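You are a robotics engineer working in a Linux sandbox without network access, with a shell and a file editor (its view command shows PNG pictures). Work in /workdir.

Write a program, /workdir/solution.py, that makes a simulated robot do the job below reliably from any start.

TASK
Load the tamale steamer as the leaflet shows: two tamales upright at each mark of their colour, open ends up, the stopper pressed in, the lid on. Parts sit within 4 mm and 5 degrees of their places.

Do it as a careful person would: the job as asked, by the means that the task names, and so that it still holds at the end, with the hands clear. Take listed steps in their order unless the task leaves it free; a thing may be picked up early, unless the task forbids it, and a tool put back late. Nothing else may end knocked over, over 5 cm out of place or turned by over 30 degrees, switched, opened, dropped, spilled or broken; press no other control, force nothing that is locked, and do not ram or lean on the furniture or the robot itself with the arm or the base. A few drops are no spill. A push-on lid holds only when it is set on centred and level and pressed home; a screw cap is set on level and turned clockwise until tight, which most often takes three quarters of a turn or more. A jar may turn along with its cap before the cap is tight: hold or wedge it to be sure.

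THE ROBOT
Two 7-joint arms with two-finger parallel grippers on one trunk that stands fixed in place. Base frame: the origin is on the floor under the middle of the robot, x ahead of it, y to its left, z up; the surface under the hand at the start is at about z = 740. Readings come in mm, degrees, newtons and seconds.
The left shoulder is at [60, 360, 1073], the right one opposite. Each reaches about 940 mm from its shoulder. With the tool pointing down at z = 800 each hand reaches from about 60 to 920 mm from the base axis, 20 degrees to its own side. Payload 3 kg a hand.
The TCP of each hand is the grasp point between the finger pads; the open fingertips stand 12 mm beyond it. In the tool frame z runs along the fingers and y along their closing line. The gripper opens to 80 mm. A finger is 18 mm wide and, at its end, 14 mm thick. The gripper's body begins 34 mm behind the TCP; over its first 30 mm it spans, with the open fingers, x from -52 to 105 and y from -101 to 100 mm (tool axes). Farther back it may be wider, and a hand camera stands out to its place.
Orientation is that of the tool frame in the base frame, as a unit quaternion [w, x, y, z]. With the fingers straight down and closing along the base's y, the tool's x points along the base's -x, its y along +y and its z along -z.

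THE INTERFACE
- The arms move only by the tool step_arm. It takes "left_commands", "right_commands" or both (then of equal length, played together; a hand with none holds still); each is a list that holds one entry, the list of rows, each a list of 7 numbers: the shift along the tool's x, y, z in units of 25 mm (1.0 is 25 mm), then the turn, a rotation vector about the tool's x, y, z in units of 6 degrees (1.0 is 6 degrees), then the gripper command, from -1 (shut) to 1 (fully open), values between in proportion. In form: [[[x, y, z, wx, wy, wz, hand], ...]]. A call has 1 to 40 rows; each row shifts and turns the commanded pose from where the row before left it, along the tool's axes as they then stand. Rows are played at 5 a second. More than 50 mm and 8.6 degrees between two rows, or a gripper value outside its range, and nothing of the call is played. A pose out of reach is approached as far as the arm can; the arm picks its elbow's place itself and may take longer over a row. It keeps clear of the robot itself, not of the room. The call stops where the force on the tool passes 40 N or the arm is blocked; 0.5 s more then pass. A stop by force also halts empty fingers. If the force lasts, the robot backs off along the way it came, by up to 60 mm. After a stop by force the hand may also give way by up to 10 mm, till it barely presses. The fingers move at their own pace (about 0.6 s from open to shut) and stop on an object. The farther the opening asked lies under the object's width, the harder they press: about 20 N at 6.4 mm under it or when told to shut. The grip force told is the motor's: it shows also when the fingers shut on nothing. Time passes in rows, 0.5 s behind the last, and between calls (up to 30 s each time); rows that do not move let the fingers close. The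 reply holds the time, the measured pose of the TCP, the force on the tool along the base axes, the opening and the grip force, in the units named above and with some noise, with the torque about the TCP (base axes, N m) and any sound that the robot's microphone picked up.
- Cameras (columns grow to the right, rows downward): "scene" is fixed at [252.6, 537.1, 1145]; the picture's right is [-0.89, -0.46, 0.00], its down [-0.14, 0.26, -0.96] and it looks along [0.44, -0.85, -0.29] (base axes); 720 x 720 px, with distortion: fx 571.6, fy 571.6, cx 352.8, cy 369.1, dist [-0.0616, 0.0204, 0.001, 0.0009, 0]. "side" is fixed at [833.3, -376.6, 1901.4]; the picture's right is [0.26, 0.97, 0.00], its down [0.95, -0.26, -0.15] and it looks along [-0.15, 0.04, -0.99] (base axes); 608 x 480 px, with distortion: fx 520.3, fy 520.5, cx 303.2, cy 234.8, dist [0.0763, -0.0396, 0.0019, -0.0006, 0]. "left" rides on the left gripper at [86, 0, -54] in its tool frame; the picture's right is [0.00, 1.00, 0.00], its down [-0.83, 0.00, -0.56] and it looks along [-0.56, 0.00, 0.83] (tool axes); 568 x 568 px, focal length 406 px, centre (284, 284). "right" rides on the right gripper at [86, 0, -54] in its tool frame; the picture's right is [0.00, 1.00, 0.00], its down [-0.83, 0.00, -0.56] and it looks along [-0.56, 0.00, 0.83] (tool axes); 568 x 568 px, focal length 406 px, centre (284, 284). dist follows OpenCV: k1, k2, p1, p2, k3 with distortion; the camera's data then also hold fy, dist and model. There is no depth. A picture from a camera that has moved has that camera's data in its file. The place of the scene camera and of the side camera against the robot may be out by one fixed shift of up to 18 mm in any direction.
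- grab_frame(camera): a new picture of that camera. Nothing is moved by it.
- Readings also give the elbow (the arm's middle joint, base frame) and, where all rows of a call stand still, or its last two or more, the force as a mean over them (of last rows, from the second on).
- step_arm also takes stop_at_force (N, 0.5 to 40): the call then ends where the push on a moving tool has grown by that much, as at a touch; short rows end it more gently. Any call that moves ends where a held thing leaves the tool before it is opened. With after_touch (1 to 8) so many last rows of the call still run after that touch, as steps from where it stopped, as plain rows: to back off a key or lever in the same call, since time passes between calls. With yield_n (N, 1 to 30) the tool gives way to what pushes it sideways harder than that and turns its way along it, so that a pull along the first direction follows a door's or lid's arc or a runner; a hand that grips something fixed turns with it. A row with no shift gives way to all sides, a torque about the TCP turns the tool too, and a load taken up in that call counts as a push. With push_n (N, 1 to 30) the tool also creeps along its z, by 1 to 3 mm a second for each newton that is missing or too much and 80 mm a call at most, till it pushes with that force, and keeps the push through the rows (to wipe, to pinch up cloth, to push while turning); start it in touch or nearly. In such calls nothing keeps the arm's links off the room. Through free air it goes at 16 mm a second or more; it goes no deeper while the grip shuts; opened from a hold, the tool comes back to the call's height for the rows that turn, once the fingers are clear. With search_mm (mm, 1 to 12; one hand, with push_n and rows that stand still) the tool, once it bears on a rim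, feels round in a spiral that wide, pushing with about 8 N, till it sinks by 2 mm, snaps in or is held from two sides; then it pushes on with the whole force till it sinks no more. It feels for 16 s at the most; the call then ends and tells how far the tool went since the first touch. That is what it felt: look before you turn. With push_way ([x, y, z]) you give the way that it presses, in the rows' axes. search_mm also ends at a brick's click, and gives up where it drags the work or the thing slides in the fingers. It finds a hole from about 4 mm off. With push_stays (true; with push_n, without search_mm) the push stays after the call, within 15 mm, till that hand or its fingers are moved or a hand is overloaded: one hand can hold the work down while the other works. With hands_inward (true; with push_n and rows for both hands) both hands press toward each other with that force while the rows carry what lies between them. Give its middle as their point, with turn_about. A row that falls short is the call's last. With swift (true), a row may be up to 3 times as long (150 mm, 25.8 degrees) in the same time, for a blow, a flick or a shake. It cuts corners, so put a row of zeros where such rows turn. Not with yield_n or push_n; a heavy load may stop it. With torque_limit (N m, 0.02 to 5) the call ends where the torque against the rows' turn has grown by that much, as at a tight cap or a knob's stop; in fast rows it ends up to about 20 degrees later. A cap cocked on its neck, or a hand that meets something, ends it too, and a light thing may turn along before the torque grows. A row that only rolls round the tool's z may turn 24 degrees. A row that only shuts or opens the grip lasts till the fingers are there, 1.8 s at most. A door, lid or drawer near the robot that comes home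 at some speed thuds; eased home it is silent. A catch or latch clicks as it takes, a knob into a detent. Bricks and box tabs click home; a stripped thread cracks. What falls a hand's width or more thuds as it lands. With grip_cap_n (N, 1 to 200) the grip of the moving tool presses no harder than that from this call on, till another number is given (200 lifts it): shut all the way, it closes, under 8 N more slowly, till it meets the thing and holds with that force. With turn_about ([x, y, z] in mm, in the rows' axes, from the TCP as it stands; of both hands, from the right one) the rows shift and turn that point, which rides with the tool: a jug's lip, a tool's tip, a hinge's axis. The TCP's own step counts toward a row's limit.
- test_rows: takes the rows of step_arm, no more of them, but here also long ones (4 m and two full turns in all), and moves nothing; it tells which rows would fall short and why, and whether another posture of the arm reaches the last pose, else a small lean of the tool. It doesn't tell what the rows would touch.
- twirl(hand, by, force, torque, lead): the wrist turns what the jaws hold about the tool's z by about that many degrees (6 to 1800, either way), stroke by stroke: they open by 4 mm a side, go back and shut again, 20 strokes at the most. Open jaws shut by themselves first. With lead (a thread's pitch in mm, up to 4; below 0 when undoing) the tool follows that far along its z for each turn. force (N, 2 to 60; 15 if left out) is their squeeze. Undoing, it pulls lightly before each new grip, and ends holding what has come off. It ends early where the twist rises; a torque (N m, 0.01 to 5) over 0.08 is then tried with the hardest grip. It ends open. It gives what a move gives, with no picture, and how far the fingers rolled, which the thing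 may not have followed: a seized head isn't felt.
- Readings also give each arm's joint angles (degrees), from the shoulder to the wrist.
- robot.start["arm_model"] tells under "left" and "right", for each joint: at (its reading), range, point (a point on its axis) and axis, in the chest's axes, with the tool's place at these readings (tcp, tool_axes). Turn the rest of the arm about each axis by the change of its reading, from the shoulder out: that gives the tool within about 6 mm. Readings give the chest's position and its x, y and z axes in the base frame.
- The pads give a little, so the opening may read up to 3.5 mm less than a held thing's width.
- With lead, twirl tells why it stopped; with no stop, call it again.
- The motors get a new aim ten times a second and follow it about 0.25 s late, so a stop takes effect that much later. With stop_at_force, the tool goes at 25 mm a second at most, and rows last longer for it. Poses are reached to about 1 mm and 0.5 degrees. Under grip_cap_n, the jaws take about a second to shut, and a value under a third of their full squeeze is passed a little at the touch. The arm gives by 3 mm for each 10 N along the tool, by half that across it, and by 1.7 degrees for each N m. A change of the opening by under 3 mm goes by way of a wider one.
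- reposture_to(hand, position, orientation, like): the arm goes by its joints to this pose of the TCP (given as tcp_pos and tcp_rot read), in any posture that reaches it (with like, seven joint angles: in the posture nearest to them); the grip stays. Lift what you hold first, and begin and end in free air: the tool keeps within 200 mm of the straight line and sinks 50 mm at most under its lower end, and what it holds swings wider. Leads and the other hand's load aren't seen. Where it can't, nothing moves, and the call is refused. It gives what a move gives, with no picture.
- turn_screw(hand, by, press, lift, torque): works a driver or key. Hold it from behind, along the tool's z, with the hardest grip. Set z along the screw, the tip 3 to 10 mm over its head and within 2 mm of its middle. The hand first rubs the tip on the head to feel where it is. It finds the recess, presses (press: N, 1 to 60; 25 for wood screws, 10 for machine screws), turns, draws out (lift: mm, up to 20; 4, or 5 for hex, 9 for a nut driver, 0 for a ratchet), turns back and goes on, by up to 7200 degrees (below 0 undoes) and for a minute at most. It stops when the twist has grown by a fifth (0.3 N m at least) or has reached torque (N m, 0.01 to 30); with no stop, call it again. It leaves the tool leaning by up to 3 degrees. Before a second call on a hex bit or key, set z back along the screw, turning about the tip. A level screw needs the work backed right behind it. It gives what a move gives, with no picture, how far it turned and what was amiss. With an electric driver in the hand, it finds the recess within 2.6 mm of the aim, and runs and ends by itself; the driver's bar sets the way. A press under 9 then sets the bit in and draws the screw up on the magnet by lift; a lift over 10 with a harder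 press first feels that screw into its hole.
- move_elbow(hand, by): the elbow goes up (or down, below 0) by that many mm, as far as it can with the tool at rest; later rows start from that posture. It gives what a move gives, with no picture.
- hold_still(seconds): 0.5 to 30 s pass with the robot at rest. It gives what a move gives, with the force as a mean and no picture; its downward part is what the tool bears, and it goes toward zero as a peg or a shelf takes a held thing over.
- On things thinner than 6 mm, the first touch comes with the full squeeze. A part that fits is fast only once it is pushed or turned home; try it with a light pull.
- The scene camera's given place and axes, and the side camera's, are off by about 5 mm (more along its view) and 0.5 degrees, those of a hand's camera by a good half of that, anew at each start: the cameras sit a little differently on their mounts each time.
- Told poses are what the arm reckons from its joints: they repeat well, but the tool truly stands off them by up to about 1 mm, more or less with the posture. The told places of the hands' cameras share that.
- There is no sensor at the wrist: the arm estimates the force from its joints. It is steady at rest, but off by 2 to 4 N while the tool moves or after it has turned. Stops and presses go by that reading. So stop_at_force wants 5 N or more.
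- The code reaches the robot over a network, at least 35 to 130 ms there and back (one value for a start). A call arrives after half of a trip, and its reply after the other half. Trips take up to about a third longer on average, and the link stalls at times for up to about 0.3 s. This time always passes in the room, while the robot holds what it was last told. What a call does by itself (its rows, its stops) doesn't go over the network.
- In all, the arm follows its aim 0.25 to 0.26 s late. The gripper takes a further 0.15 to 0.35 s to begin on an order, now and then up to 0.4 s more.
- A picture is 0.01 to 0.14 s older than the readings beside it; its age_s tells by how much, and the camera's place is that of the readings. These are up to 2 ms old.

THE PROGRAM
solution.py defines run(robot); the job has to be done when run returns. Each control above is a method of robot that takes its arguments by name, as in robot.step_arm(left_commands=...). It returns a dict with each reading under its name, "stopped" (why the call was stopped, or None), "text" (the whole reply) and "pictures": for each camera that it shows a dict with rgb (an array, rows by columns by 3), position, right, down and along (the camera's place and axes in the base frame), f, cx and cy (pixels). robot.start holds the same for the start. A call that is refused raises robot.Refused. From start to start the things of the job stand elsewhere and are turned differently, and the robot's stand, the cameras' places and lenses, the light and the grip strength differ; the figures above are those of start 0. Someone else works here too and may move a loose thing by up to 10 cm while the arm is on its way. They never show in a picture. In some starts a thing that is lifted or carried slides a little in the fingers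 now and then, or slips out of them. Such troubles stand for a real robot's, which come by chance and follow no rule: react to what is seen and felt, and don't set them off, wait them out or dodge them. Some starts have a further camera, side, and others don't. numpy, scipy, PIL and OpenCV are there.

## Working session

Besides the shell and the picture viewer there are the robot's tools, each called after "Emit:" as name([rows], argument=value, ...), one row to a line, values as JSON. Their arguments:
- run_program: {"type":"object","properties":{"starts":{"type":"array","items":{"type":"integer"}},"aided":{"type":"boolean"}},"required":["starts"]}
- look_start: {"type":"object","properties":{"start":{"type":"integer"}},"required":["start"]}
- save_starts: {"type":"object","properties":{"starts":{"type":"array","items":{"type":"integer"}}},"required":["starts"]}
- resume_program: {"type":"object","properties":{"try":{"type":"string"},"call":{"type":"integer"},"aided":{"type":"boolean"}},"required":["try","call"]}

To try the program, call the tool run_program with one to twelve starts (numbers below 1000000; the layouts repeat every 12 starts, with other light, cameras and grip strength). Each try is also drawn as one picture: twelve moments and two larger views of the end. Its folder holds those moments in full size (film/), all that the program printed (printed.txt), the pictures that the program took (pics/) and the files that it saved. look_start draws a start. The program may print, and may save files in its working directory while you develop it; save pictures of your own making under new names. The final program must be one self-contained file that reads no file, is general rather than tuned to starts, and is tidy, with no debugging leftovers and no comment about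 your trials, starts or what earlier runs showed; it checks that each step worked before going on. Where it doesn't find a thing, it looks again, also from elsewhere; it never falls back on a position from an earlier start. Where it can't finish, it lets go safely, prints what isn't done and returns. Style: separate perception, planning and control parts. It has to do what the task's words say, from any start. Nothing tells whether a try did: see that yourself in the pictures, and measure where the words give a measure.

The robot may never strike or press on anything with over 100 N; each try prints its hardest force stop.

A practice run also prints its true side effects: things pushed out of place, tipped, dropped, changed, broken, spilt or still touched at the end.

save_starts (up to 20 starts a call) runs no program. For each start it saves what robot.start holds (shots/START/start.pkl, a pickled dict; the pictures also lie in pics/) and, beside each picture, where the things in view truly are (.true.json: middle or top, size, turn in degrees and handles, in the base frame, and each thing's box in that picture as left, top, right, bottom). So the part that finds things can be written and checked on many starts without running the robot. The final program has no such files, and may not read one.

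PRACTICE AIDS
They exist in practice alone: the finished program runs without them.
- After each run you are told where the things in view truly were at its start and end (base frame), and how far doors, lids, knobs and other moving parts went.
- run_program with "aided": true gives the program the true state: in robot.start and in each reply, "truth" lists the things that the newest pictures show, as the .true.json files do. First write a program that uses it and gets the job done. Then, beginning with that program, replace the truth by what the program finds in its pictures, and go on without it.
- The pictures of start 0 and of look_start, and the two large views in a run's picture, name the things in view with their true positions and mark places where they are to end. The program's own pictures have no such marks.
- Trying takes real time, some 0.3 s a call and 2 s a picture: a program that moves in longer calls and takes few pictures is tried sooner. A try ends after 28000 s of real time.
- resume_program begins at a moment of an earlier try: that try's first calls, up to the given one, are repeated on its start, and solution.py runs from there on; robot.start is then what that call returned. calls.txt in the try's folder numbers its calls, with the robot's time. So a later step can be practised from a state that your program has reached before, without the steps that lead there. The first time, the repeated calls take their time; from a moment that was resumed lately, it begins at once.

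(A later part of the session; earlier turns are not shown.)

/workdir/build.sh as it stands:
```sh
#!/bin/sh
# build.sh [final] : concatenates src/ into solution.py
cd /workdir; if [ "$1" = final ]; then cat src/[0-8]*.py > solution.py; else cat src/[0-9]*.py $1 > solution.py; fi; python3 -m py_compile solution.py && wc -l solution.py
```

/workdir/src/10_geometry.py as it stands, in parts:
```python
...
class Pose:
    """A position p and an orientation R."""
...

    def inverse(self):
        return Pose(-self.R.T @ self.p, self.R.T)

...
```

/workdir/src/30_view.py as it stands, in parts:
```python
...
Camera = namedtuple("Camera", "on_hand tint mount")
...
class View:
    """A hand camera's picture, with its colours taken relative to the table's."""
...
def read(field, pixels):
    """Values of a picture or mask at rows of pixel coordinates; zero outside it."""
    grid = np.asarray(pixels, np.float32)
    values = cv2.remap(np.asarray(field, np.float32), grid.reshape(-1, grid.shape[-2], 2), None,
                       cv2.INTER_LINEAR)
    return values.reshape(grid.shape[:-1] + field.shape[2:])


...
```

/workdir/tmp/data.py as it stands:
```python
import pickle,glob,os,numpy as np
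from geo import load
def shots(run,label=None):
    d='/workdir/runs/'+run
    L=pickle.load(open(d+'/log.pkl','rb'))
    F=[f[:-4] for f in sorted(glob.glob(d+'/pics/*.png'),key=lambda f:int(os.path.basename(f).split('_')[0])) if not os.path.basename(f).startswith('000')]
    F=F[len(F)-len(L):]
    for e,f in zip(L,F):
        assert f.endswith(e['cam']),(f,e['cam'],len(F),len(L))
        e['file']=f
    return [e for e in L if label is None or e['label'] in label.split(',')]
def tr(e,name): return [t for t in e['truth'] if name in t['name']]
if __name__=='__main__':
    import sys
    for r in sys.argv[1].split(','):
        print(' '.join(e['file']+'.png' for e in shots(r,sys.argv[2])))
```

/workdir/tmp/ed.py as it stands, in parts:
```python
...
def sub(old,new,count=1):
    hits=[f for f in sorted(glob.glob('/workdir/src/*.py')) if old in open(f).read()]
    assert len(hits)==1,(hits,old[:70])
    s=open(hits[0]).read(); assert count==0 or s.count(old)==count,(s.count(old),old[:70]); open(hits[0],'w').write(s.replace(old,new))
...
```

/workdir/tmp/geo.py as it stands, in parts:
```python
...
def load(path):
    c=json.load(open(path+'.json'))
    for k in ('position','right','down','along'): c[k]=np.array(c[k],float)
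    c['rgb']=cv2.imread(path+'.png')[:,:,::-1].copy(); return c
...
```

```bash
cd /workdir && cat src/70_job.py src/90_dev.py
```

```text
# ======================================================================================
# The job
# ======================================================================================

ATTEMPTS = 6
SURE = {"stopper": 0.75, "disc": 0.7, "tamale": 0.68, "divider": 0.55}
VIEW_DISTANCE = {"stopper": 200, "disc": 310, "tamale": 220, "divider": 270}
SLIDE = vec(5, 1, 5, 1, 6, 1)


class Job:
    """The leaflet's steps, each checked by sight and repeated if it went wrong."""

    def __init__(self, robot):
        self.robot = robot
        self.pot, self.stopper, self.rack, self.lid = map(Thing, (POT, STOPPER, RACK, LID))
        self.wide, self.narrow, self.holder = map(Thing, (WIDE_DIVIDER, NARROW_DIVIDER, HOLDER))
        self.tray = Thing(None)
        self.tamales = [Thing(part) for part in (GREEN_TAMALE, CORN_TAMALE) for _ in range(4)]
        self.things = [self.pot, self.stopper, self.rack, self.lid, self.wide, self.narrow,
                       self.holder, self.tray, *self.tamales]
        readings = dict(robot.start)
        self.left, self.right = (Arm(robot, side, readings, self.things) for side in ("left", "right"))
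        self.marks = {}

    def steps(self):
        yield "finding the pot and the parts", self.survey
        yield "stopper", self.fit_stopper
        yield "rack", lambda: self.fit_disc(self.rack)
        yield "wide divider", lambda: self.fit_divider(self.wide)
        yield "narrow divider", lambda: self.fit_divider(self.narrow)
        for part, index in product((GREEN_TAMALE, CORN_TAMALE), range(4)):
            yield f"{part.name} {index + 1}", lambda p=part, i=index: self.load_tamale(p, i)
        yield "lid", lambda: self.fit_disc(self.lid)

    def attempt(self, name, step):
        for _ in range(ATTEMPTS):
            try:
                step()
                return True
            except (Trouble, self.robot.Refused) as trouble:
                print(f"{name}: {trouble}")
                self.make_safe()
        return False

    def make_safe(self):
        """Sets down what the hands hold and takes them clear."""
        for arm in (self.left, self.right):
            try:
                if arm.thing is None and arm.opening == 0:
                    arm.release(16 if arm.gap > 3 else 0)
                if arm.pose.p[2] < 1000:
                    in_pot = self.pot.pose and apart(arm.pose.p, self.pot.pose.p) < 100
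                    arm.rise(1015 - arm.pose.p[2] if in_pot else 50, stride=12)
                if arm.thing:
                    tilt = {"standing": 0, "lying": 90, "inverted": 180}[posture(arm.thing.pose)]
                    self.set_down(arm, tilt)
                arm.park()
            except (Trouble, self.robot.Refused) as trouble:
                print(f"clearing the {arm.side} hand: {trouble}")

    # ---- Looking -----------------------------------------------------------------------

    def survey(self):
        self.left.park()
        views = [self.right.look(pose) for pose in SEARCH_POSES["right"][:3]]
        self.tray.part, self.tray.pose = find_tray(views[0]) or (None, None)
        for thing in self.tamales:
            thing.pose = self.pick_out(thing, views[0])
        for thing in (self.stopper, self.rack, self.lid):
            thing.pose = self.pick_out(thing, views[2]) or self.pick_out(thing, views[1])
        self.pot.pose = find_pot(views[1]) or self.search(self.right, self.pot)
        self.calibrate()

    def calibrate(self):
        """Views of the empty pot from several sides fix its place and the right camera's mount."""
        centre = self.pot.pose.p
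        views = [self.right.look(Pose(at_height(centre, 1025) - heading(yaw) * back, tool_axes(yaw)))
                 for yaw, back in ((160, 20), (80, 20), (0, 50))]
        found = fit(views, POT.shape + POT_FILLER + POT_FLOOR, self.pot.pose,
                    vec(30, 30, 2, 0, 0, 30), 12, calibrate=True)
        if found.support < 0.6:
            raise Trouble("the pot's outline doesn't match the pictures")
        self.pot.pose = found.pose
        self.right.camera = self.right.camera._replace(mount=views[0].mount)
        self.marks = dict(zip((GREEN_TAMALE.name, CORN_TAMALE.name), read_marks(views, found.pose)))

    def pick_out(self, thing, view):
        """The thing's pose in a picture, leaving aside others of its kind that are known."""
        if thing is self.pot:
            return find_pot(view, thing.pose)
        if thing.part.name not in view.finds:
            view.finds[thing.part.name] = find_all(thing.part, view, SURE[thing.part.kind])
        twins = [t.pose.p for t in self.things if t.part is thing.part and t is not thing and t.pose]
        poses = [pose for _, pose in view.finds[thing.part.name]
                 if all(apart(pose.p, twin) > 25 for twin in twins)]
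        if thing.pose and twins:
            poses.sort(key=lambda pose: apart(pose.p, thing.pose.p))
        return poses[0] if poses else None

    def other(self, arm):
        return self.left if arm is self.right else self.right

    def search(self, arm, thing):
        """Looks over the table for a thing, with this hand first and then with the other."""
        for looker in (arm, self.other(arm)):
            self.other(looker).park()
            poses = SEARCH_POSES[looker.side]
            if thing.pose:
                poses = sorted(poses, key=lambda pose: apart(pose.p, thing.pose.p))
            for pose in poses:
                found = self.pick_out(thing, looker.look(pose))
                if found:
                    return found
        raise Trouble(f"the {thing.part.name} is nowhere to be seen")

    def locate(self, arm, thing, yaw):
        """Takes a close look at a thing, following it if it has moved."""
        for _ in range(4):
            expected = thing.pose = thing.pose or self.search(arm, thing)
            self.other(arm).park()
            target = at_height(expected.p, np.clip(expected.p[2], TABLE + 15, TABLE + 52))
            viewpoint = arm.planner.viewpoint(target, VIEW_DISTANCE[thing.part.kind], yaw)
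            if viewpoint is None:
                raise Trouble(f"the {arm.side} hand can't get a view of the {thing.part.name}")
            view = arm.look(viewpoint)
            score, pose = refine(thing.part, [view], expected)
            if score < SURE[thing.part.kind] or expected.p[2] > TABLE + 60:
                pose = self.pick_out(thing, view)
            if pose and apart(pose.p, expected.p) < 30:
                thing.pose = pose
                return view
            thing.pose = pose or self.search(arm, thing)
        raise Trouble(f"the {thing.part.name} can't be made out")

    def look_into_pot(self):
        """A picture from straight above the pot; follows the pot if it has shifted."""
        self.left.park()
        for _ in range(3):
            hand = aim_camera(self.pot.pose.p, 355, tool_axes(120, -30), 4.3)
            view = self.right.look(hand)
            before, seen = self.pot.pose, find_pot(view, self.pot.pose)
            self.pot.pose = seen or self.search(self.right, self.pot)
            if seen and apart(seen.p, before.p) < 15:
                return view
        raise Trouble("the pot can't be made out")

    def seat_of(self, thing):
        return self.pot.pose * SEATS[thing.part.name]

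    def measure_grip(self, arm, views, least=0.45):
        """Finds how the held thing really sits in the fingers."""
        found = max((fit(views, arm.thing.part.shape, arm.pose * arm.grip, SLIDE, reach, arm.pose)
                     for reach in (8, 24)), key=lambda f: f.support)
        if found.support < least:
            raise Trouble(f"the {arm.thing.part.name} can't be made out in the hand")
        arm.thing.pose, arm.grip = found.pose, arm.pose.inverse() * found.pose

    def view_from_the_side(self):
        """The left camera's picture of what hangs over the pot, registered on the pot's rim."""
        target = self.pot.pose.p + Z * (POT_HEIGHT + 45)
        view = self.left.look(aim_camera(target, 320, tool_axes(-45, 30), 3))
        rim = fit([view], POT.shape, self.pot.pose, vec(5, 5, 5, 0, 0, 0), 10)
        if rim.support < 0.3 or norm(rim.pose.p - self.pot.pose.p) > 6:
            raise Trouble("the pot isn't where it was")
        view.eye = view.eye + (self.pot.pose.p - rim.pose.p)
        view.hide_hand(self.right.pose, self.right.gap)
        return view

    # ---- Handling ----------------------------------------------------------------------

    def pick(self, arm, thing, grasp, lift=45):
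        arm.opening = grasp.opening
        arm.travel(grasp.hand + Z * 45)
        if arm.feel(grasp.hand, 8) > 3:
            raise Trouble(f"the fingers met something on the way to the {thing.part.name}")
        arm.settle(grasp.hand)
        arm.close_on(thing, grasp.widths)
        arm.rise(lift, stride=15)

    def set_down(self, arm, tilt, yaws=None):
        """Rests the held thing on a free spot of the table, its axis at the given tilt."""
        thing = arm.thing
        hand = arm.planner.staging(thing, arm.grip, tilt, yaws or around(hand_yaw(arm.pose), 30))
        if hand is None:
            raise Trouble(f"there is no room to set the {thing.part.name} down")
        arm.travel(hand + Z * 35)
        if not arm.feel(hand + Z * 8, 7):
            arm.feel(hand - Z * 8, 5, stride=2)
        arm.release(30)
        arm.move(arm.pose + arm.pose.R[:, 2] * -45, arm.pose + arm.pose.R[:, 2] * -45 + Z * 45)

    def work_into_hand(self, thing, moves_of):
        """Sets a thing down and grips it anew until the right hand holds it ready for loading."""
        arm = self.right
        for _ in range(6):
            if arm.twisted():
                arm.park()
            yaw = hand_yaw(moves_of(thing.pose)[-1][0][0].hand) if thing.pose else 0
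            self.locate(arm, thing, yaw)
            grasp, tilt = self.choose_move(thing, moves_of(thing.pose))
            self.pick(arm, thing, grasp, 45 if tilt is None else 55)
            if tilt is None:
                return
            self.set_down(arm, tilt, (115, 135, 95) if tilt == 0 else (60, 80, 40))
        raise Trouble(f"the {thing.part.name} doesn't come to stand upright")

    def choose_move(self, thing, moves):
        for candidates, tilt in moves:
            for grasp in self.right.planner.grasps(thing, candidates):
                return grasp, tilt
        raise Trouble(f"the {thing.part.name} lies where the hand can't grip it")

    def lower_into_pot(self, yaw):
        """Lowers the held rack, divider or lid as far as the hand can follow, and lets go."""
        arm, thing = self.right, self.right.thing
        rim = self.pot.pose.p[2] + POT_HEIGHT
        for _ in range(3):
            seat = self.seat_of(thing).p
            above = Z * (rim + 22 - seat[2] - thing.skin[:, 2].min())
            arm.travel(seating_pose(seat, arm.grip, yaw) + above, rest=2)
            self.measure_grip(arm, [self.view_from_the_side(), arm.look()], 0.35)
            hand = seating_pose(seat, arm.grip, yaw)
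            arm.move(hand + above - Z * 14, stride=8, rest=1)
            arm.settle(hand + above - Z * 14)
            if thing is self.lid:
                short = arm.feel(hand - Z * 8, 10, stride=1.5) - 8
            else:
                short = arm.feel(hand + Z * (rim + 3.5 - hand.apply(PALM)[:, 2].min()), 7, stride=4)
            if short < 3:
                arm.release(14)
                arm.move(arm.pose + Z * 30, stride=8)
                arm.rise(50)
                return
            arm.move(hand + above, stride=10)
        raise Trouble(f"the {thing.part.name} catches on the pot")

    # ---- The leaflet's steps -----------------------------------------------------------

    def fit_stopper(self):
        arm, thing = self.right, self.stopper
        self.work_into_hand(thing, stopper_moves)
        seat, outward = self.seat_of(thing).p, -self.pot.pose.R[:, 0]
        hands = [seating_pose(seat, arm.grip, self.pot.pose.yaw + swing) for swing in (0, 15, -15, 28, -28)]
        hand = next((h for h in hands if arm.planner.model.solve(h)), hands[0])
        arm.travel(hand + outward * 60 + Z * 45)
        arm.move(hand + outward * 8 + Z * 26, rest=2)
        view = arm.look()
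        self.measure_grip(arm, [view])
        seen = fit([view], POT_FILLER, self.pot.pose, vec(2, 2, 1, 0, 0, 0), 8)
        if seen.support < 0.5:
            raise Trouble("the filler isn't where it was")
        hand = seating_pose(seen.pose.apply(SEATS["stopper"].p), arm.grip, hand_yaw(hand))
        arm.move(hand + Z * 17, rest=1)
        arm.settle(hand + Z * 17)
        arm.feel(hand - Z * 8, 18, stride=1.5)
        arm.release(14)
        arm.move(hand + outward * 45 + Z * 45, rest=2)
        found = fit([arm.look()], STOPPER.shape, self.seat_of(thing), vec(3, 3, 5, 3, 3, 0), 14)
        self.accept(thing, found)

    def accept(self, thing, found):
        miss = found.pose.p - self.seat_of(thing).p
        print("accept", thing.part.name, miss, found.pose.tilt, found.support, found.seen)
        thing.pose, thing.seated = found.pose, True

    def fit_disc(self, thing):
        arm = self.right
        for _ in range(3):
            grasp = None
            if thing.pose is None or any(arm.planner.grasps(thing, knob_grasps(thing, 45, (0,)))):
                self.locate(arm, thing, 45)
                grasp = next(arm.planner.grasps(thing, knob_grasps(thing, 45, (0,))), None)
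            if grasp:
                break
            self.bring_nearer(thing)
        else:
            raise Trouble(f"the {thing.part.name} stays out of reach")
        self.pick(arm, thing, grasp)
        self.lower_into_pot(self.pot.pose.yaw + 45)
        if thing is self.lid:
            self.left.park()
            view = arm.look(arm.planner.viewpoint(self.seat_of(thing).p, 290, 60))
        else:
            view = self.look_into_pot()
        self.accept(thing, fit([view], thing.part.shape, self.seat_of(thing), vec(5, 5, 8, 5, 5, 0), 10))

    def bring_nearer(self, thing):
        """The left hand fetches the rack or lid, first drawing it within its own reach."""
        arm = self.left
        shoulder = arm.planner.model.shoulder
        for _ in range(4):
            yaw = bearing(thing.pose.p - shoulder)
            self.locate(arm, thing, yaw)
            grasp = next(arm.planner.grasps(thing, knob_grasps(thing, yaw, (15, 30))), None)
            if grasp:
                self.pick(arm, thing, grasp)
                self.set_down(arm, 0, (-60, -40, -80))
                return
            self.drag(arm, thing, yaw)

    def drag(self, arm, thing, yaw):
        hands = [Pose(thing.pose.p - heading(yaw + swing) * radius + Z * 34, tool_axes(yaw, pitch))
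                 for radius, pitch, swing in product((72, 88), (30, 38), (12, 0))]
        hand = arm.planner.first(hands, 0, thing)
        if hand is None:
            raise Trouble(f"the {thing.part.name} is out of reach")
        arm.opening = 0.0
        arm.travel(hand + Z * 25 - heading(yaw) * 30)
        arm.move(hand + Z * 18)
        arm.feel(hand - Z * 20, 6, stride=2)
        distance = np.clip(apart(thing.pose.p, arm.planner.model.shoulder) - 825, 30, 110)
        stroke = np.concatenate([arm.pose.R.T @ heading(170) * 4, np.zeros(3)])
        arm.play([np.zeros(6)] * 5 + [stroke] * int(distance / 4), push_n=8,
                 push_way=(-arm.pose.R[2]).tolist())
        arm.move(arm.pose + Z * 60 - heading(yaw) * 20)

    def fit_divider(self, thing):
        left, right = self.left, self.right
        if self.holder.pose is None:
            self.right.park()
            for pose in SEARCH_POSES["left"]:
                view = left.look(pose)
                for divider in (self.narrow, self.wide):
                    divider.pose = divider.pose or self.pick_out(divider, view)
                if self.narrow.pose and self.wide.pose:
                    self.holder.pose = upright(at_height((self.narrow.pose.p + self.wide.pose.p) / 2, TABLE), self.narrow.pose.yaw)
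                    break
        yaw = wrap(thing.pose.yaw, 180)
        self.locate(left, thing, yaw + (35 if thing is self.wide else -45))
        yaw = wrap(thing.pose.yaw, 180)
        thing.pose = upright(thing.pose.p, yaw)
        grasp = next(left.planner.grasps(thing, grasps_at(thing.pose.apply(vec(-70, 0, 27)), (yaw,), (40, 30, 20), 24, (0, 3))), None)
        if grasp is None:
            raise Trouble(f"the {thing.part.name} stands where the hand can't grip it")
        self.pick(left, thing, grasp, 50)
        left.travel(upright(vec(520, 0, 870), -90) * left.grip.inverse(), rest=2)
        view = right.look(aim_camera(thing.pose.p, 240, tool_axes(20, 12), 5))
        view.hide_hand(left.pose, left.gap)
        self.measure_grip(left, [view])
        hand = thing.pose * Pose(vec(16, 0, 37), tool_axes(180))
        right.opening = 30.0
        right.travel(hand + Z * 35)
        if right.feel(hand, 8) > 3:
            raise Trouble(f"the fingers met the {thing.part.name}'s edge")
        right.settle(hand)
        right.close_on(thing, (0, 3))
        left.release(36)
        left.move(left.pose + vec(0, 130, 35))
        self.lower_into_pot(self.seat_of(thing).yaw)
        view = self.look_into_pot()
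        self.accept(thing, fit([view], thing.part.shape, self.seat_of(thing), vec(3, 3, 3, 0, 0, 3), 6))

    def load_tamale(self, part, index):
        arm = self.right
        waiting = [t for t in self.tamales if t.part is part and not t.seated]
        thing = min(waiting, key=lambda t: apart(t.pose.p, STAGING[0]) if t.pose else np.inf)
        self.work_into_hand(thing, tamale_moves)
        seat = tamale_seats(self.pot.pose, self.marks[part.name])[index]
        yaw = 90 + wrap(seat.yaw - 90, 180)
        for _ in range(3):
            self.measure_grip(arm, [arm.look(seating_pose(seat.p, arm.grip, yaw) + Z * 145)])
            hand = seating_pose(seat.p, arm.grip, yaw)
            arm.move(hand + Z * 114, stride=12, rest=1)
            arm.settle(hand + Z * 114)
            if not arm.feel(hand + Z * 8, 7):
                break
            arm.move(hand + Z * 145, stride=10)
        else:
            raise Trouble(f"something is in the {part.name}'s way")
        arm.settle(hand + Z * 8)
        arm.feel(hand - Z * 5, 5, stride=1.5)
        arm.release(3.6)
        arm.move(hand + Z * 34, stride=6)
        arm.rise(50)
        thing.seated = True
        self.look_into_pot()


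def run(robot):
    job = Job(robot)
    steps = list(job.steps())
    while steps and job.attempt(*steps[0]):
        steps.pop(0)
    job.make_safe()
    print("Not done: " + ", ".join(name for name, _ in steps) if steps else "The steamer is loaded.")


# ---- DEV ----
import pickle as _pk, traceback as _tb, sys as _sys
np.set_printoptions(precision=1, suppress=True)
LOG = []; _S = {'n': 0, 'truth': []}
_NAMES = {'stopper': 'stopper', 'rack': 'steaming rack', 'lid': 'steamer lid', 'wide divider': 'wide', 'narrow divider': 'narrow', 'banana leaf tamale': 'banana', 'corn husk tamale': 'corn husk'}
def _say(*a): print('  [%d %.0f]' % (_S['n'], _S.get('t', 0)), *a)
def _vs(thing):
    part, pose = thing.part, thing.pose
    c = pose.apply(Z * {'rack': 29, 'lid': 26}.get(part.name, 0))
    T = [t for t in _S['truth'] or [] if _NAMES[part.name] in t['name']]
    s = '%s %s yaw %.0f tilt %.1f' % (part.name[:6], c, pose.yaw, pose.tilt)
    if T:
        t = min(T, key=lambda t: norm(t['centre'] - c)); s += ' %s %s (%s %s)' % ('ERR' if norm(c - t['centre']) > 3.2 else 'err', c - t['centre'], t['yaw'], t['tilt'])
    return s
class _Robot:
    def __init__(s, r): s.r = r; s.start = r.start; s.Refused = r.Refused
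    def __getattr__(s, k):
        def f(**kw):
            r = getattr(s.r, k)(**kw); _S['n'] += 1; _S['t'] = r.get('t', _S.get('t', 0))
            if k == 'grab_frame': _S['truth'] = r.get('truth')
            else:
                ex = [l[:110] for l in r['text'].split('\n') if not l.startswith(('left_', 'right_', 'chest', 't:', 'truth')) and 'joints allow' not in l and 'as was asked' not in l and 'stops so far' not in l]
                h = 'left' if 'left_commands' in kw or kw.get('hand') == 'left' else 'right'
                if ex or k == 'reposture_to': _say('!!', k, h, r[h + '_tcp_pos'], np.round(r[h + '_joint angles']), ex)
            return r
        return f
def _wrap(cls, name, after):
    old = getattr(cls, name)
    def new(self, *a, **k):
        r = old(self, *a, **k); after(self, r, *a, **k); return r
    setattr(cls, name, new)
def _looked(arm, v, *a, **k):
    st = [f.name for f in _tb.extract_stack() if f.name not in ('new', '_looked', '<lambda>', '<listcomp>')]
    LOG.append(dict(label=st[-1], step=_S.get('step'), n=_S['n'], cam=arm.side, truth=_S['truth'], camera=(arm.camera.on_hand.p, arm.camera.on_hand.R, arm.camera.tint, arm.camera.mount),
        things=[(t.part.name, t.pose.p, t.pose.R, t.seated) for t in arm.planner.things if t.pose], read={k: x for k, x in arm.readings.items() if k.startswith(('left_', 'right_'))}))
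_wrap(Arm, 'look', _looked)
_wrap(Job, 'locate', lambda j, r, arm, t, *a: _say('locate', _vs(t), 'score %.2f' % refine(t.part, [r], t.pose, 2)[0]))
_wrap(Job, 'measure_grip', lambda j, r, arm, views, *a: _say('grip', _vs(arm.thing), arm.grip.p, 'sup %.2f' % fit(views, arm.thing.part.shape, arm.thing.pose, np.zeros(6), 0).support))
_wrap(Job, 'calibrate', lambda j, r: _say('pot', j.pot.pose.p, round(j.pot.pose.yaw, 1), j.right.camera.mount, j.marks.values(), [t.part.name for t in j.things if t.part and not t.pose]))
_wrap(Job, 'look_into_pot', lambda j, r, *a: _say('pot', j.pot.pose.p, round(j.pot.pose.yaw, 1)))
_att = Job.attempt
def _attempt(j, name, step):
    _S['step'] = name; _S['job'] = j; _say('STEP', name)
    return _att(j, name, step)
Job.attempt = _attempt
_run = run
def run(robot):
    try: _run(_Robot(robot))
    except Exception: _tb.print_exc(file=_sys.stdout)
    _pk.dump(LOG, open('log.pkl', 'wb')); print('\n' * 2500)
```

```bash
cd /workdir && ./build.sh; cat tmp/lib.py tmp/ed.py; ls runs; nproc
```

```text
1499 solution.py
import glob,json,pickle,os,sys
for _f in sorted(glob.glob('/workdir/src/[0-8]*.py')): exec(compile(open(_f).read(),_f,'exec'))
np.set_printoptions(precision=2,suppress=True,linewidth=170)
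from data import shots,tr
from geo import load,grid
def q2R(q): return Rotation.from_quat([*q[1:],q[0]]).as_matrix()
MOUNT={}; TINT={}
if os.path.exists('/workdir/tmp/mounts.pkl'): MOUNT=pickle.load(open('/workdir/tmp/mounts.pkl','rb'))
CONST=Pose([86,0,-54],turn(turn_vector(np.array([[0,-.826,-.5636],[1,0,0],[0,-.5636,.826]]))))
def V(e,hide=True):
    run=e['file'].split('/')[-3]; h=e['cam']; r=e['read']
    if (run,h) not in TINT: TINT[run,h]=table_tint([load(s['file']) for s in shots(run) if s['cam']==h][:2])
    v=View(load(e['file']),Camera(CONST,TINT[run,h],MOUNT.get((run,h),np.zeros(6))),r[h+'_tcp_pos'],r[h+'_finger_gap']); v.e=e; return v
def views(run,label,hide=True): return [V(e,hide) for e in shots(run,label)]
def draw(v,items=(),sc=1,crop=None,size=450):
    im=v.rgb[...,::-1].astype(np.uint8).copy(); o=np.zeros(2)
    edge=v.clear^ndimage.binary_erosion(v.clear); im[edge]=(255,255,0)
    if crop:
        px=np.vstack([v.project(p.apply(q.corners)) for s,p in items for q in s]).clip(0,567); c=(px.max(0)+px.min(0))/2; w=(px.max(0)-px.min(0)).max()+24; o=c-w/2; sc=size/w
    else: size=int(568*sc)
    im=cv2.warpAffine(im,np.array([[sc,0,-o[0]*sc],[0,sc,-o[1]*sc]]),(size,size),flags=cv2.INTER_CUBIC)
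    for s,p in items:
        P,n,off,st,_=match_outline(v,s,p,2.5)
        for u,g in zip((v.project(P)-o)*sc,(abs(off)<1.3)&(st>.02)): cv2.circle(im,(int(u[0]*8),int(u[1]*8)),6,(0,255,0) if g else (255,0,255),-1,cv2.LINE_AA,3)
    return im
def ortho(v,pose,x0,y0,w,h,s,step=10):
    A,B=np.meshgrid(x0+np.arange(int(w*s))/s,y0+np.arange(int(h*s))/s)
    uv=v.project(pose.apply(np.stack([A,B,0*A],-1))).astype(np.float32)
    return grid(cv2.remap(v.rgb,uv,None,cv2.INTER_CUBIC).clip(0,255).astype(np.uint8)[...,::-1].copy(),s,x0,y0,step)
def mont(ims,cols,out='m.png'):
    H=max(i.shape[0] for i in ims); W=max(i.shape[1] for i in ims)
    ims=[cv2.copyMakeBorder(i,0,H-i.shape[0],0,W-i.shape[1],0) for i in ims]
    while len(ims)%cols: ims.append(ims[0]*0)
    cv2.imwrite('/workdir/tmp/'+out,np.vstack([np.hstack(ims[i:i+cols]) for i in range(0,len(ims),cols)]))
RUNS=['007_start0','008_start14','008_start21']
from scipy.optimize import least_squares
def sdist(v,corners,px):
    H=cv2.convexHull(v.project(corners).astype(np.float32),returnPoints=False)[:,0]; H=v.project(corners)[H]
    d=np.roll(H,-1,0)-H; L=np.hypot(*d.T); k=L>1e-3; n=d[k][:,::-1]*[1,-1]/L[k,None]
    return ((px[:,None]-H[k][None])*n).sum(2).max(1)
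def tune(make,x,sig,samples,rounds=(6,4,3,2.5)):
    # samples: list of [views,pose,spread]; make(x,view)->shape
    x=np.array(x,float); x0=x.copy(); sig=np.broadcast_to(np.array(sig,float),x.shape)
    for w in rounds:
        obs=[]
        for s in samples:
            o=[]
            for v in s[0]:
                sh=make(x,v); keep=v.clear.copy()
                for i,pc in enumerate(sh):
                    P,n,off,st,_=match_outline(v,[pc],s[1],w); k=st>.02
                    if k.any(): o.append((v,i,(v.project(P)+n*off[:,None])[k]))
                    if pc.hides: v.hide(s[1].apply(pc.corners))
                v.clear=keep
            obs.append(o)
        def res(x,s,o,d):
            pose=Pose(s[1].p+d[:3],turn(d[3:])@s[1].R); sh={id(v):make(x,v) for v in s[0]}
            return np.concatenate([sdist(v,pose.apply(sh[id(v)][i].corners),px) for v,i,px in o])
        n=len(x); N=n+6*len(samples); Js=[];rs=[]
        for k,(s,o) in enumerate(zip(samples,obs)):
            r=res(x,s,o,np.zeros(6)); J=np.zeros((len(r),N))
            for i in range(n): J[:,i]=(res(x+np.eye(n)[i]*.02,s,o,np.zeros(6))-r)/.02*sig[i]
            for i in range(6):
                if s[2][i]: J[:,n+6*k+i]=(res(x,s,o,np.eye(6)[i]*.02)-r)/.02*s[2][i]
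            Js.append(J); rs.append(r)
        J=np.vstack(Js); r=np.concatenate(rs); d=np.zeros(N); pr=np.concatenate([(x-x0)/sig,np.zeros(N-n)])
        for t in (1,.5,.3,.25,.25):
            Wt=J.T/(1+((r+J@d)/(w*t))**2)**2*.1; d=-np.linalg.solve(Wt@J+np.eye(N),Wt@r+pr)
        x=x+d[:n]*sig
        for k,s in enumerate(samples):
            e=d[n+6*k:n+6*k+6]*s[2]; s[1]=Pose(s[1].p+e[:3],turn(e[3:])@s[1].R)
    print('tuned',x.round(2).tolist(),'med',np.median(abs(r+J@d)).round(2)); return x
import glob
def sub(old,new,count=1):
    hits=[f for f in sorted(glob.glob('/workdir/src/*.py')) if old in open(f).read()]
    assert len(hits)==1,(hits,old[:70])
    s=open(hits[0]).read(); assert count==0 or s.count(old)==count,(s.count(old),old[:70]); open(hits[0],'w').write(s.replace(old,new))
def redef(name,new,indent=''):
    import re
    pat=re.compile(r'^'+indent+r'def '+name+r'\(.*?(?=^\n+(?:'+('    |' if indent else '')+r')\S|^\n*\Z)',re.S|re.M)
    hits=[f for f in sorted(glob.glob('/workdir/src/[0-8]*.py')) if pat.search(open(f).read())]
    assert len(hits)==1,(hits,name)
    s=open(hits[0]).read(); assert len(pat.findall(s))==1,name
    open(hits[0],'w').write(pat.sub(lambda m:new.strip('\n')+'\n' if new.strip() else '',s))
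002_start0
003_start1
004_start1
005_start1
006_start1
007_start0
008_start14
008_start16
008_start21
2
```

Emit:
run_program(starts=[0,14,21], aided=true)

```text
start 0: the program ran to its end; ended at 44 s after 23 calls; force stops 0; side effects: ts plug is still touched; picture: runs/010_start0/film.png
truly, at the start (base frame, mm): steaming rack middle [652.0, -23.0, 769.0], turned -86.0 degrees; wide divider middle [744.0, 98.0, 788.0], turned 2.0 degrees; narrow divider middle [742.0, 146.0, 788.0], turned 2.0 degrees; banana leaf tamale middle [611.0, -501.0, 760.0], turned -107.0 degrees; banana leaf tamale middle [711.0, -613.0, 760.0], turned -111.0 degrees; corn husk tamale middle [589.0, -568.0, 760.0], turned -108.0 degrees; corn husk tamale middle [543.0, -700.0, 760.0], turned -110.0 degrees; banana leaf tamale middle [566.0, -632.0, 760.0], turned -107.0 degrees; banana leaf tamale middle [666.0, -743.0, 760.0], turned -111.0 degrees; corn husk tamale middle [734.0, -545.0, 760.0], turned -108.0 degrees; corn husk tamale middle [688.0, -677.0, 760.0], turned -110.0 degrees; steamer lid middle [897.0, -59.0, 766.0], turned -92.0 degrees; filler stopper middle [481.0, -144.0, 754.0], turned 4.0 degrees; cone strainer middle [160.0, -695.0, 765.0], turned -180.0 degrees
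truly, at the end (base frame, mm): steaming rack middle [652.0, -23.0, 769.0], turned -86.0 degrees; wide divider middle [744.0, 98.0, 788.0], turned 2.0 degrees; narrow divider middle [742.0, 146.0, 788.0], turned 2.0 degrees; banana leaf tamale middle [611.0, -501.0, 760.0], turned -107.0 degrees; banana leaf tamale middle [711.0, -613.0, 760.0], turned -111.0 degrees; corn husk tamale middle [589.0, -568.0, 760.0], turned -108.0 degrees; corn husk tamale middle [543.0, -700.0, 760.0], turned -110.0 degrees; banana leaf tamale middle [566.0, -632.0, 760.0], turned -107.0 degrees; banana leaf tamale middle [666.0, -743.0, 760.0], turned -111.0 degrees; corn husk tamale middle [734.0, -545.0, 760.0], turned -108.0 degrees; corn husk tamale middle [688.0, -677.0, 760.0], turned -110.0 degrees; steamer lid middle [897.0, -59.0, 766.0], turned -92.0 degrees; filler stopper middle [640.0, -290.0, 809.0], turned -76.0 degrees; steamer pot middle [747.0, -290.0, 820.0], turned -90.0 degrees; tamale tray middle [638.0, -622.0, 746.0], turned -109.0 degrees; crank nut middle [545.0, 330.0, 748.0], turned -90.0 degrees

start 14: the program ran to its end; ended at 45 s after 26 calls; force stops 0; side effects: ts plug is still touched; picture: runs/010_start14/film.png
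truly, at the start (base frame, mm): steaming rack middle [459.0, -214.0, 769.0], turned 179.0 degrees; wide divider middle [617.0, 116.0, 788.0], turned -36.0 degrees; narrow divider middle [645.0, 155.0, 788.0], turned -36.0 degrees; banana leaf tamale middle [539.0, -436.0, 760.0], turned -92.0 degrees; banana leaf tamale middle [663.0, -518.0, 760.0], turned -96.0 degrees; corn husk tamale middle [534.0, -506.0, 760.0], turned -93.0 degrees; corn husk tamale middle [524.0, -645.0, 760.0], turned -95.0 degrees; banana leaf tamale middle [529.0, -574.0, 760.0], turned -92.0 degrees; banana leaf tamale middle [653.0, -656.0, 760.0], turned -96.0 degrees; corn husk tamale middle [669.0, -446.0, 760.0], turned -93.0 degrees; corn husk tamale middle [659.0, -586.0, 760.0], turned -95.0 degrees; steamer lid middle [852.0, -1.0, 766.0], turned -89.0 degrees; filler stopper middle [551.0, -51.0, 754.0], turned 46.0 degrees; divider holder middle [631.0, 136.0, 751.0], turned -36.0 degrees
truly, at the end (base frame, mm): steaming rack middle [459.0, -214.0, 769.0], turned 179.0 degrees; wide divider middle [617.0, 116.0, 788.0], turned -36.0 degrees; narrow divider middle [645.0, 155.0, 788.0], turned -36.0 degrees; banana leaf tamale middle [539.0, -436.0, 760.0], turned -92.0 degrees; banana leaf tamale middle [663.0, -518.0, 760.0], turned -96.0 degrees; corn husk tamale middle [534.0, -506.0, 760.0], turned -93.0 degrees; corn husk tamale middle [524.0, -645.0, 760.0], turned -95.0 degrees; banana leaf tamale middle [529.0, -574.0, 760.0], turned -92.0 degrees; banana leaf tamale middle [653.0, -656.0, 760.0], turned -96.0 degrees; corn husk tamale middle [669.0, -446.0, 760.0], turned -93.0 degrees; corn husk tamale middle [659.0, -586.0, 760.0], turned -95.0 degrees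; steamer lid middle [852.0, -1.0, 766.0], turned -89.0 degrees; filler stopper middle [640.0, -239.0, 808.0], turned 27.0 degrees; steamer pot middle [747.0, -240.0, 820.0], turned -90.0 degrees; tamale tray middle [595.0, -546.0, 746.0], turned -94.0 degrees; crank nut middle [545.0, 380.0, 748.0], turned -90.0 degrees

start 21: the program ran to its end; ended at 45 s after 24 calls; force stops 0; side effects: ts plug is still touched; picture: runs/010_start21/film.png
truly, at the start (base frame, mm): steaming rack middle [396.0, -89.0, 769.0], turned -1.0 degrees; wide divider middle [818.0, 134.0, 788.0], turned 9.0 degrees; narrow divider middle [811.0, 181.0, 788.0], turned 9.0 degrees; banana leaf tamale middle [613.0, -451.0, 760.0], turned -102.0 degrees; banana leaf tamale middle [721.0, -552.0, 760.0], turned -106.0 degrees; corn husk tamale middle [596.0, -518.0, 760.0], turned -103.0 degrees; corn husk tamale middle [562.0, -654.0, 760.0], turned -105.0 degrees; banana leaf tamale middle [580.0, -584.0, 760.0], turned -102.0 degrees; banana leaf tamale middle [688.0, -686.0, 760.0], turned -106.0 degrees; corn husk tamale middle [739.0, -483.0, 760.0], turned -103.0 degrees; corn husk tamale middle [705.0, -618.0, 760.0], turned -105.0 degrees; steamer lid middle [875.0, -20.0, 766.0], turned -90.0 degrees; filler stopper middle [589.0, -360.0, 754.0], turned 59.0 degrees; steamer pot middle [747.0, -240.0, 820.0], turned -90.0 degrees; tamale tray middle [650.0, -568.0, 746.0], turned -104.0 degrees
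truly, at the end (base frame, mm): steaming rack middle [396.0, -89.0, 769.0], turned -1.0 degrees; wide divider middle [818.0, 134.0, 788.0], turned 9.0 degrees; narrow divider middle [811.0, 181.0, 788.0], turned 9.0 degrees; banana leaf tamale middle [613.0, -451.0, 760.0], turned -102.0 degrees; banana leaf tamale middle [721.0, -552.0, 760.0], turned -106.0 degrees; corn husk tamale middle [596.0, -518.0, 760.0], turned -103.0 degrees; corn husk tamale middle [562.0, -654.0, 760.0], turned -105.0 degrees; banana leaf tamale middle [580.0, -584.0, 760.0], turned -102.0 degrees; banana leaf tamale middle [688.0, -686.0, 760.0], turned -106.0 degrees; corn husk tamale middle [739.0, -483.0, 760.0], turned -103.0 degrees; corn husk tamale middle [705.0, -618.0, 760.0], turned -105.0 degrees; steamer lid middle [875.0, -20.0, 766.0], turned -90.0 degrees; filler stopper middle [499.0, 101.0, 763.0], turned 134.0 degrees; crank nut middle [545.0, 380.0, 748.0], turned -90.0 degrees; corn hopper middle [650.0, 370.0, 767.0], turned -90.0 degrees; divider holder middle [814.0, 157.0, 751.0], turned 9.0 degrees
```

```bash
cd /workdir && cat > tmp/p.sh <<'E'
#!/bin/sh
# p.sh RUN [grep pattern]
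for d in /workdir/runs/$1*; do echo "== $d"; grep -v '^$' $d/printed.txt | grep -E "${2:-.}" | cut -c1-${3:-200}; done
E
chmod +x tmp/p.sh; tmp/p.sh 010; cat tmp/data.py; sed -n 1,200p tmp/base.py | grep -n "stopped" 
```

```text
== /workdir/runs/010_start0
  [0 0] STEP finding the pot and the parts
  [13 27] pot [ 765.5 -289.3  741.3] -0.0 [ 2.   3.6 -1.5  0.1  0.2  0.6] dict_values([[135, 315], [45, 225]]) ['wide divider', 'narrow divider', 'holder']
  [13 27] STEP stopper
  [15 30] locate stoppe [ 481.3 -143.6  753.2] yaw 0 tilt 0.0 err [ 0.3  0.4 -0.8] (4.0 0) score 1.00
  [22 43] grip stoppe [ 630.1 -289.3  821.1] yaw -80 tilt 0.1 err [ 0.1 -0.3  1.1] (-76.0 0) [ 5.8 -0.   6.8] sup 0.94
Traceback (most recent call last):
  File "solution.py", line 1497, in run
    try: _run(_Robot(robot))
         ~~~~^^^^^^^^^^^^^^^
  File "solution.py", line 1444, in run
    while steps and job.attempt(*steps[0]):
                    ~~~~~~~~~~~^^^^^^^^^^^
  File "solution.py", line 1493, in _attempt
    return _att(j, name, step)
  File "solution.py", line 1100, in attempt
    step()
    ~~~~^^
  File "solution.py", line 1317, in fit_stopper
    arm.feel(hand - Z * 8, 18, stride=1.5)
             ~~~~~^~~~~~~
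TypeError: unsupported operand type(s) for -: 'Pose' and 'float'
== /workdir/runs/010_start14
  [0 0] STEP finding the pot and the parts
  [13 26] pot [ 764.7 -239.8  739.5] 0.0 [ 0.4  2.5  0.6 -0.1 -0.   0. ] dict_values([[135, 315], [45, 225]]) ['wide divider', 'narrow divider', 'holder']
  [13 26] STEP stopper
  [15 30] locate stoppe [551.  -51.5 752.7] yaw 2 tilt 0.0 err [-0.  -0.5 -1.3] (46.0 0) score 1.00
  [25 44] grip stoppe [ 630.6 -239.6  818.6] yaw -18 tilt 0.2 err [-0.4  0.4 -0.4] (27.0 0) [ 5.4 -0.   7.8] sup 0.91
Traceback (most recent call last):
  File "solution.py", line 1497, in run
    try: _run(_Robot(robot))
         ~~~~^^^^^^^^^^^^^^^
  File "solution.py", line 1444, in run
    while steps and job.attempt(*steps[0]):
                    ~~~~~~~~~~~^^^^^^^^^^^
  File "solution.py", line 1493, in _attempt
    return _att(j, name, step)
  File "solution.py", line 1100, in attempt
    step()
    ~~~~^^
  File "solution.py", line 1317, in fit_stopper
    arm.feel(hand - Z * 8, 18, stride=1.5)
             ~~~~~^~~~~~~
TypeError: unsupported operand type(s) for -: 'Pose' and 'float'
== /workdir/runs/010_start21
  [0 0] STEP finding the pot and the parts
  [13 25] pot [ 764.8 -240.5  740.1] 0.1 [ 0.7  2.2 -7.2  0.  -0.1  0.1] dict_values([[135, 315], [45, 225]]) ['wide divider', 'narrow divider', 'holder']
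  [13 25] STEP stopper
  [15 28] locate stoppe [ 588.1 -360.9  753.2] yaw 1 tilt 0.0 err [-0.9 -0.9 -0.8] (59.0 0) score 1.00
Traceback (most recent call last):
  File "solution.py", line 1497, in run
    try: _run(_Robot(robot))
         ~~~~^^^^^^^^^^^^^^^
  File "solution.py", line 1444, in run
    while steps and job.attempt(*steps[0]):
                    ~~~~~~~~~~~^^^^^^^^^^^
  File "solution.py", line 1493, in _attempt
    return _att(j, name, step)
  File "solution.py", line 1100, in attempt
    step()
    ~~~~^^
  File "solution.py", line 1303, in fit_stopper
    self.work_into_hand(thing, stopper_moves)
    ~~~~~~~~~~~~~~~~~~~^^^^^^^^^^^^^^^^^^^^^^
  File "solution.py", line 1266, in work_into_hand
    self.set_down(arm, tilt, (115, 135, 95) if tilt == 0 else (60, 80, 40))
    ~~~~~~~~~~~~~^^^^^^^^^^^^^^^^^^^^^^^^^^^^^^^^^^^^^^^^^^^^^^^^^^^^^^^^^^
  File "solution.py", line 1250, in set_down
    arm.feel(hand - Z * 8, 5, stride=2)
             ~~~~~^~~~~~~
TypeError: unsupported operand type(s) for -: 'Pose' and 'float'
import pickle,glob,os,numpy as np
from geo import load
def shots(run,label=None):
    d='/workdir/runs/'+run
    L=pickle.load(open(d+'/log.pkl','rb'))
    F=[f[:-4] for f in sorted(glob.glob(d+'/pics/*.png'),key=lambda f:int(os.path.basename(f).split('_')[0])) if not os.path.basename(f).startswith('000')]
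    F=F[len(F)-len(L):]
    for e,f in zip(L,F):
        assert f.endswith(e['cam']),(f,e['cam'],len(F),len(L))
        e['file']=f
    return [e for e in L if label is None or e['label'] in label.split(',')]
def tr(e,name): return [t for t in e['truth'] if name in t['name']]
if __name__=='__main__':
    import sys
    for r in sys.argv[1].split(','):
        print(' '.join(e['file']+'.png' for e in shots(r,sys.argv[2])))
34:            if s.last['stopped']: print('STOP',s.last['stopped'][:75]); break
61:    return [l for l in r['text'].split('\n') if not l.startswith(('left_','right_','chest','t:','truth'))and 'joints allow' not in l and 'stopped in' not in l]
```

```bash
cd /workdir/tmp && python3 - <<'E'
from ed import *
sub('''    def inverse(self):
        return Pose(-self.R.T''','''    def __sub__(self, shift):
        return Pose(self.p - shift, self.R)

    def inverse(self):
        return Pose(-self.R.T''')
s=open('lib.py').read()
s=s.replace('''    if (run,h) not in TINT''','''    if 'camera' in e:
        c=e['camera']; v=View(load(e['file']),Camera(Pose(c[0],c[1]),c[2],c[3]),r[h+'_tcp_pos'],r[h+'_finger_gap']); v.e=e
        v.things=[(n,Pose(p,R),s) for n,p,R,s in e['things']]; v.th={n:p for n,p,s in v.things}; return v
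    if (run,h) not in TINT''')
open('lib.py','w').write(s)
E
cd .. && ./build.sh
```

```text
1502 solution.py
```

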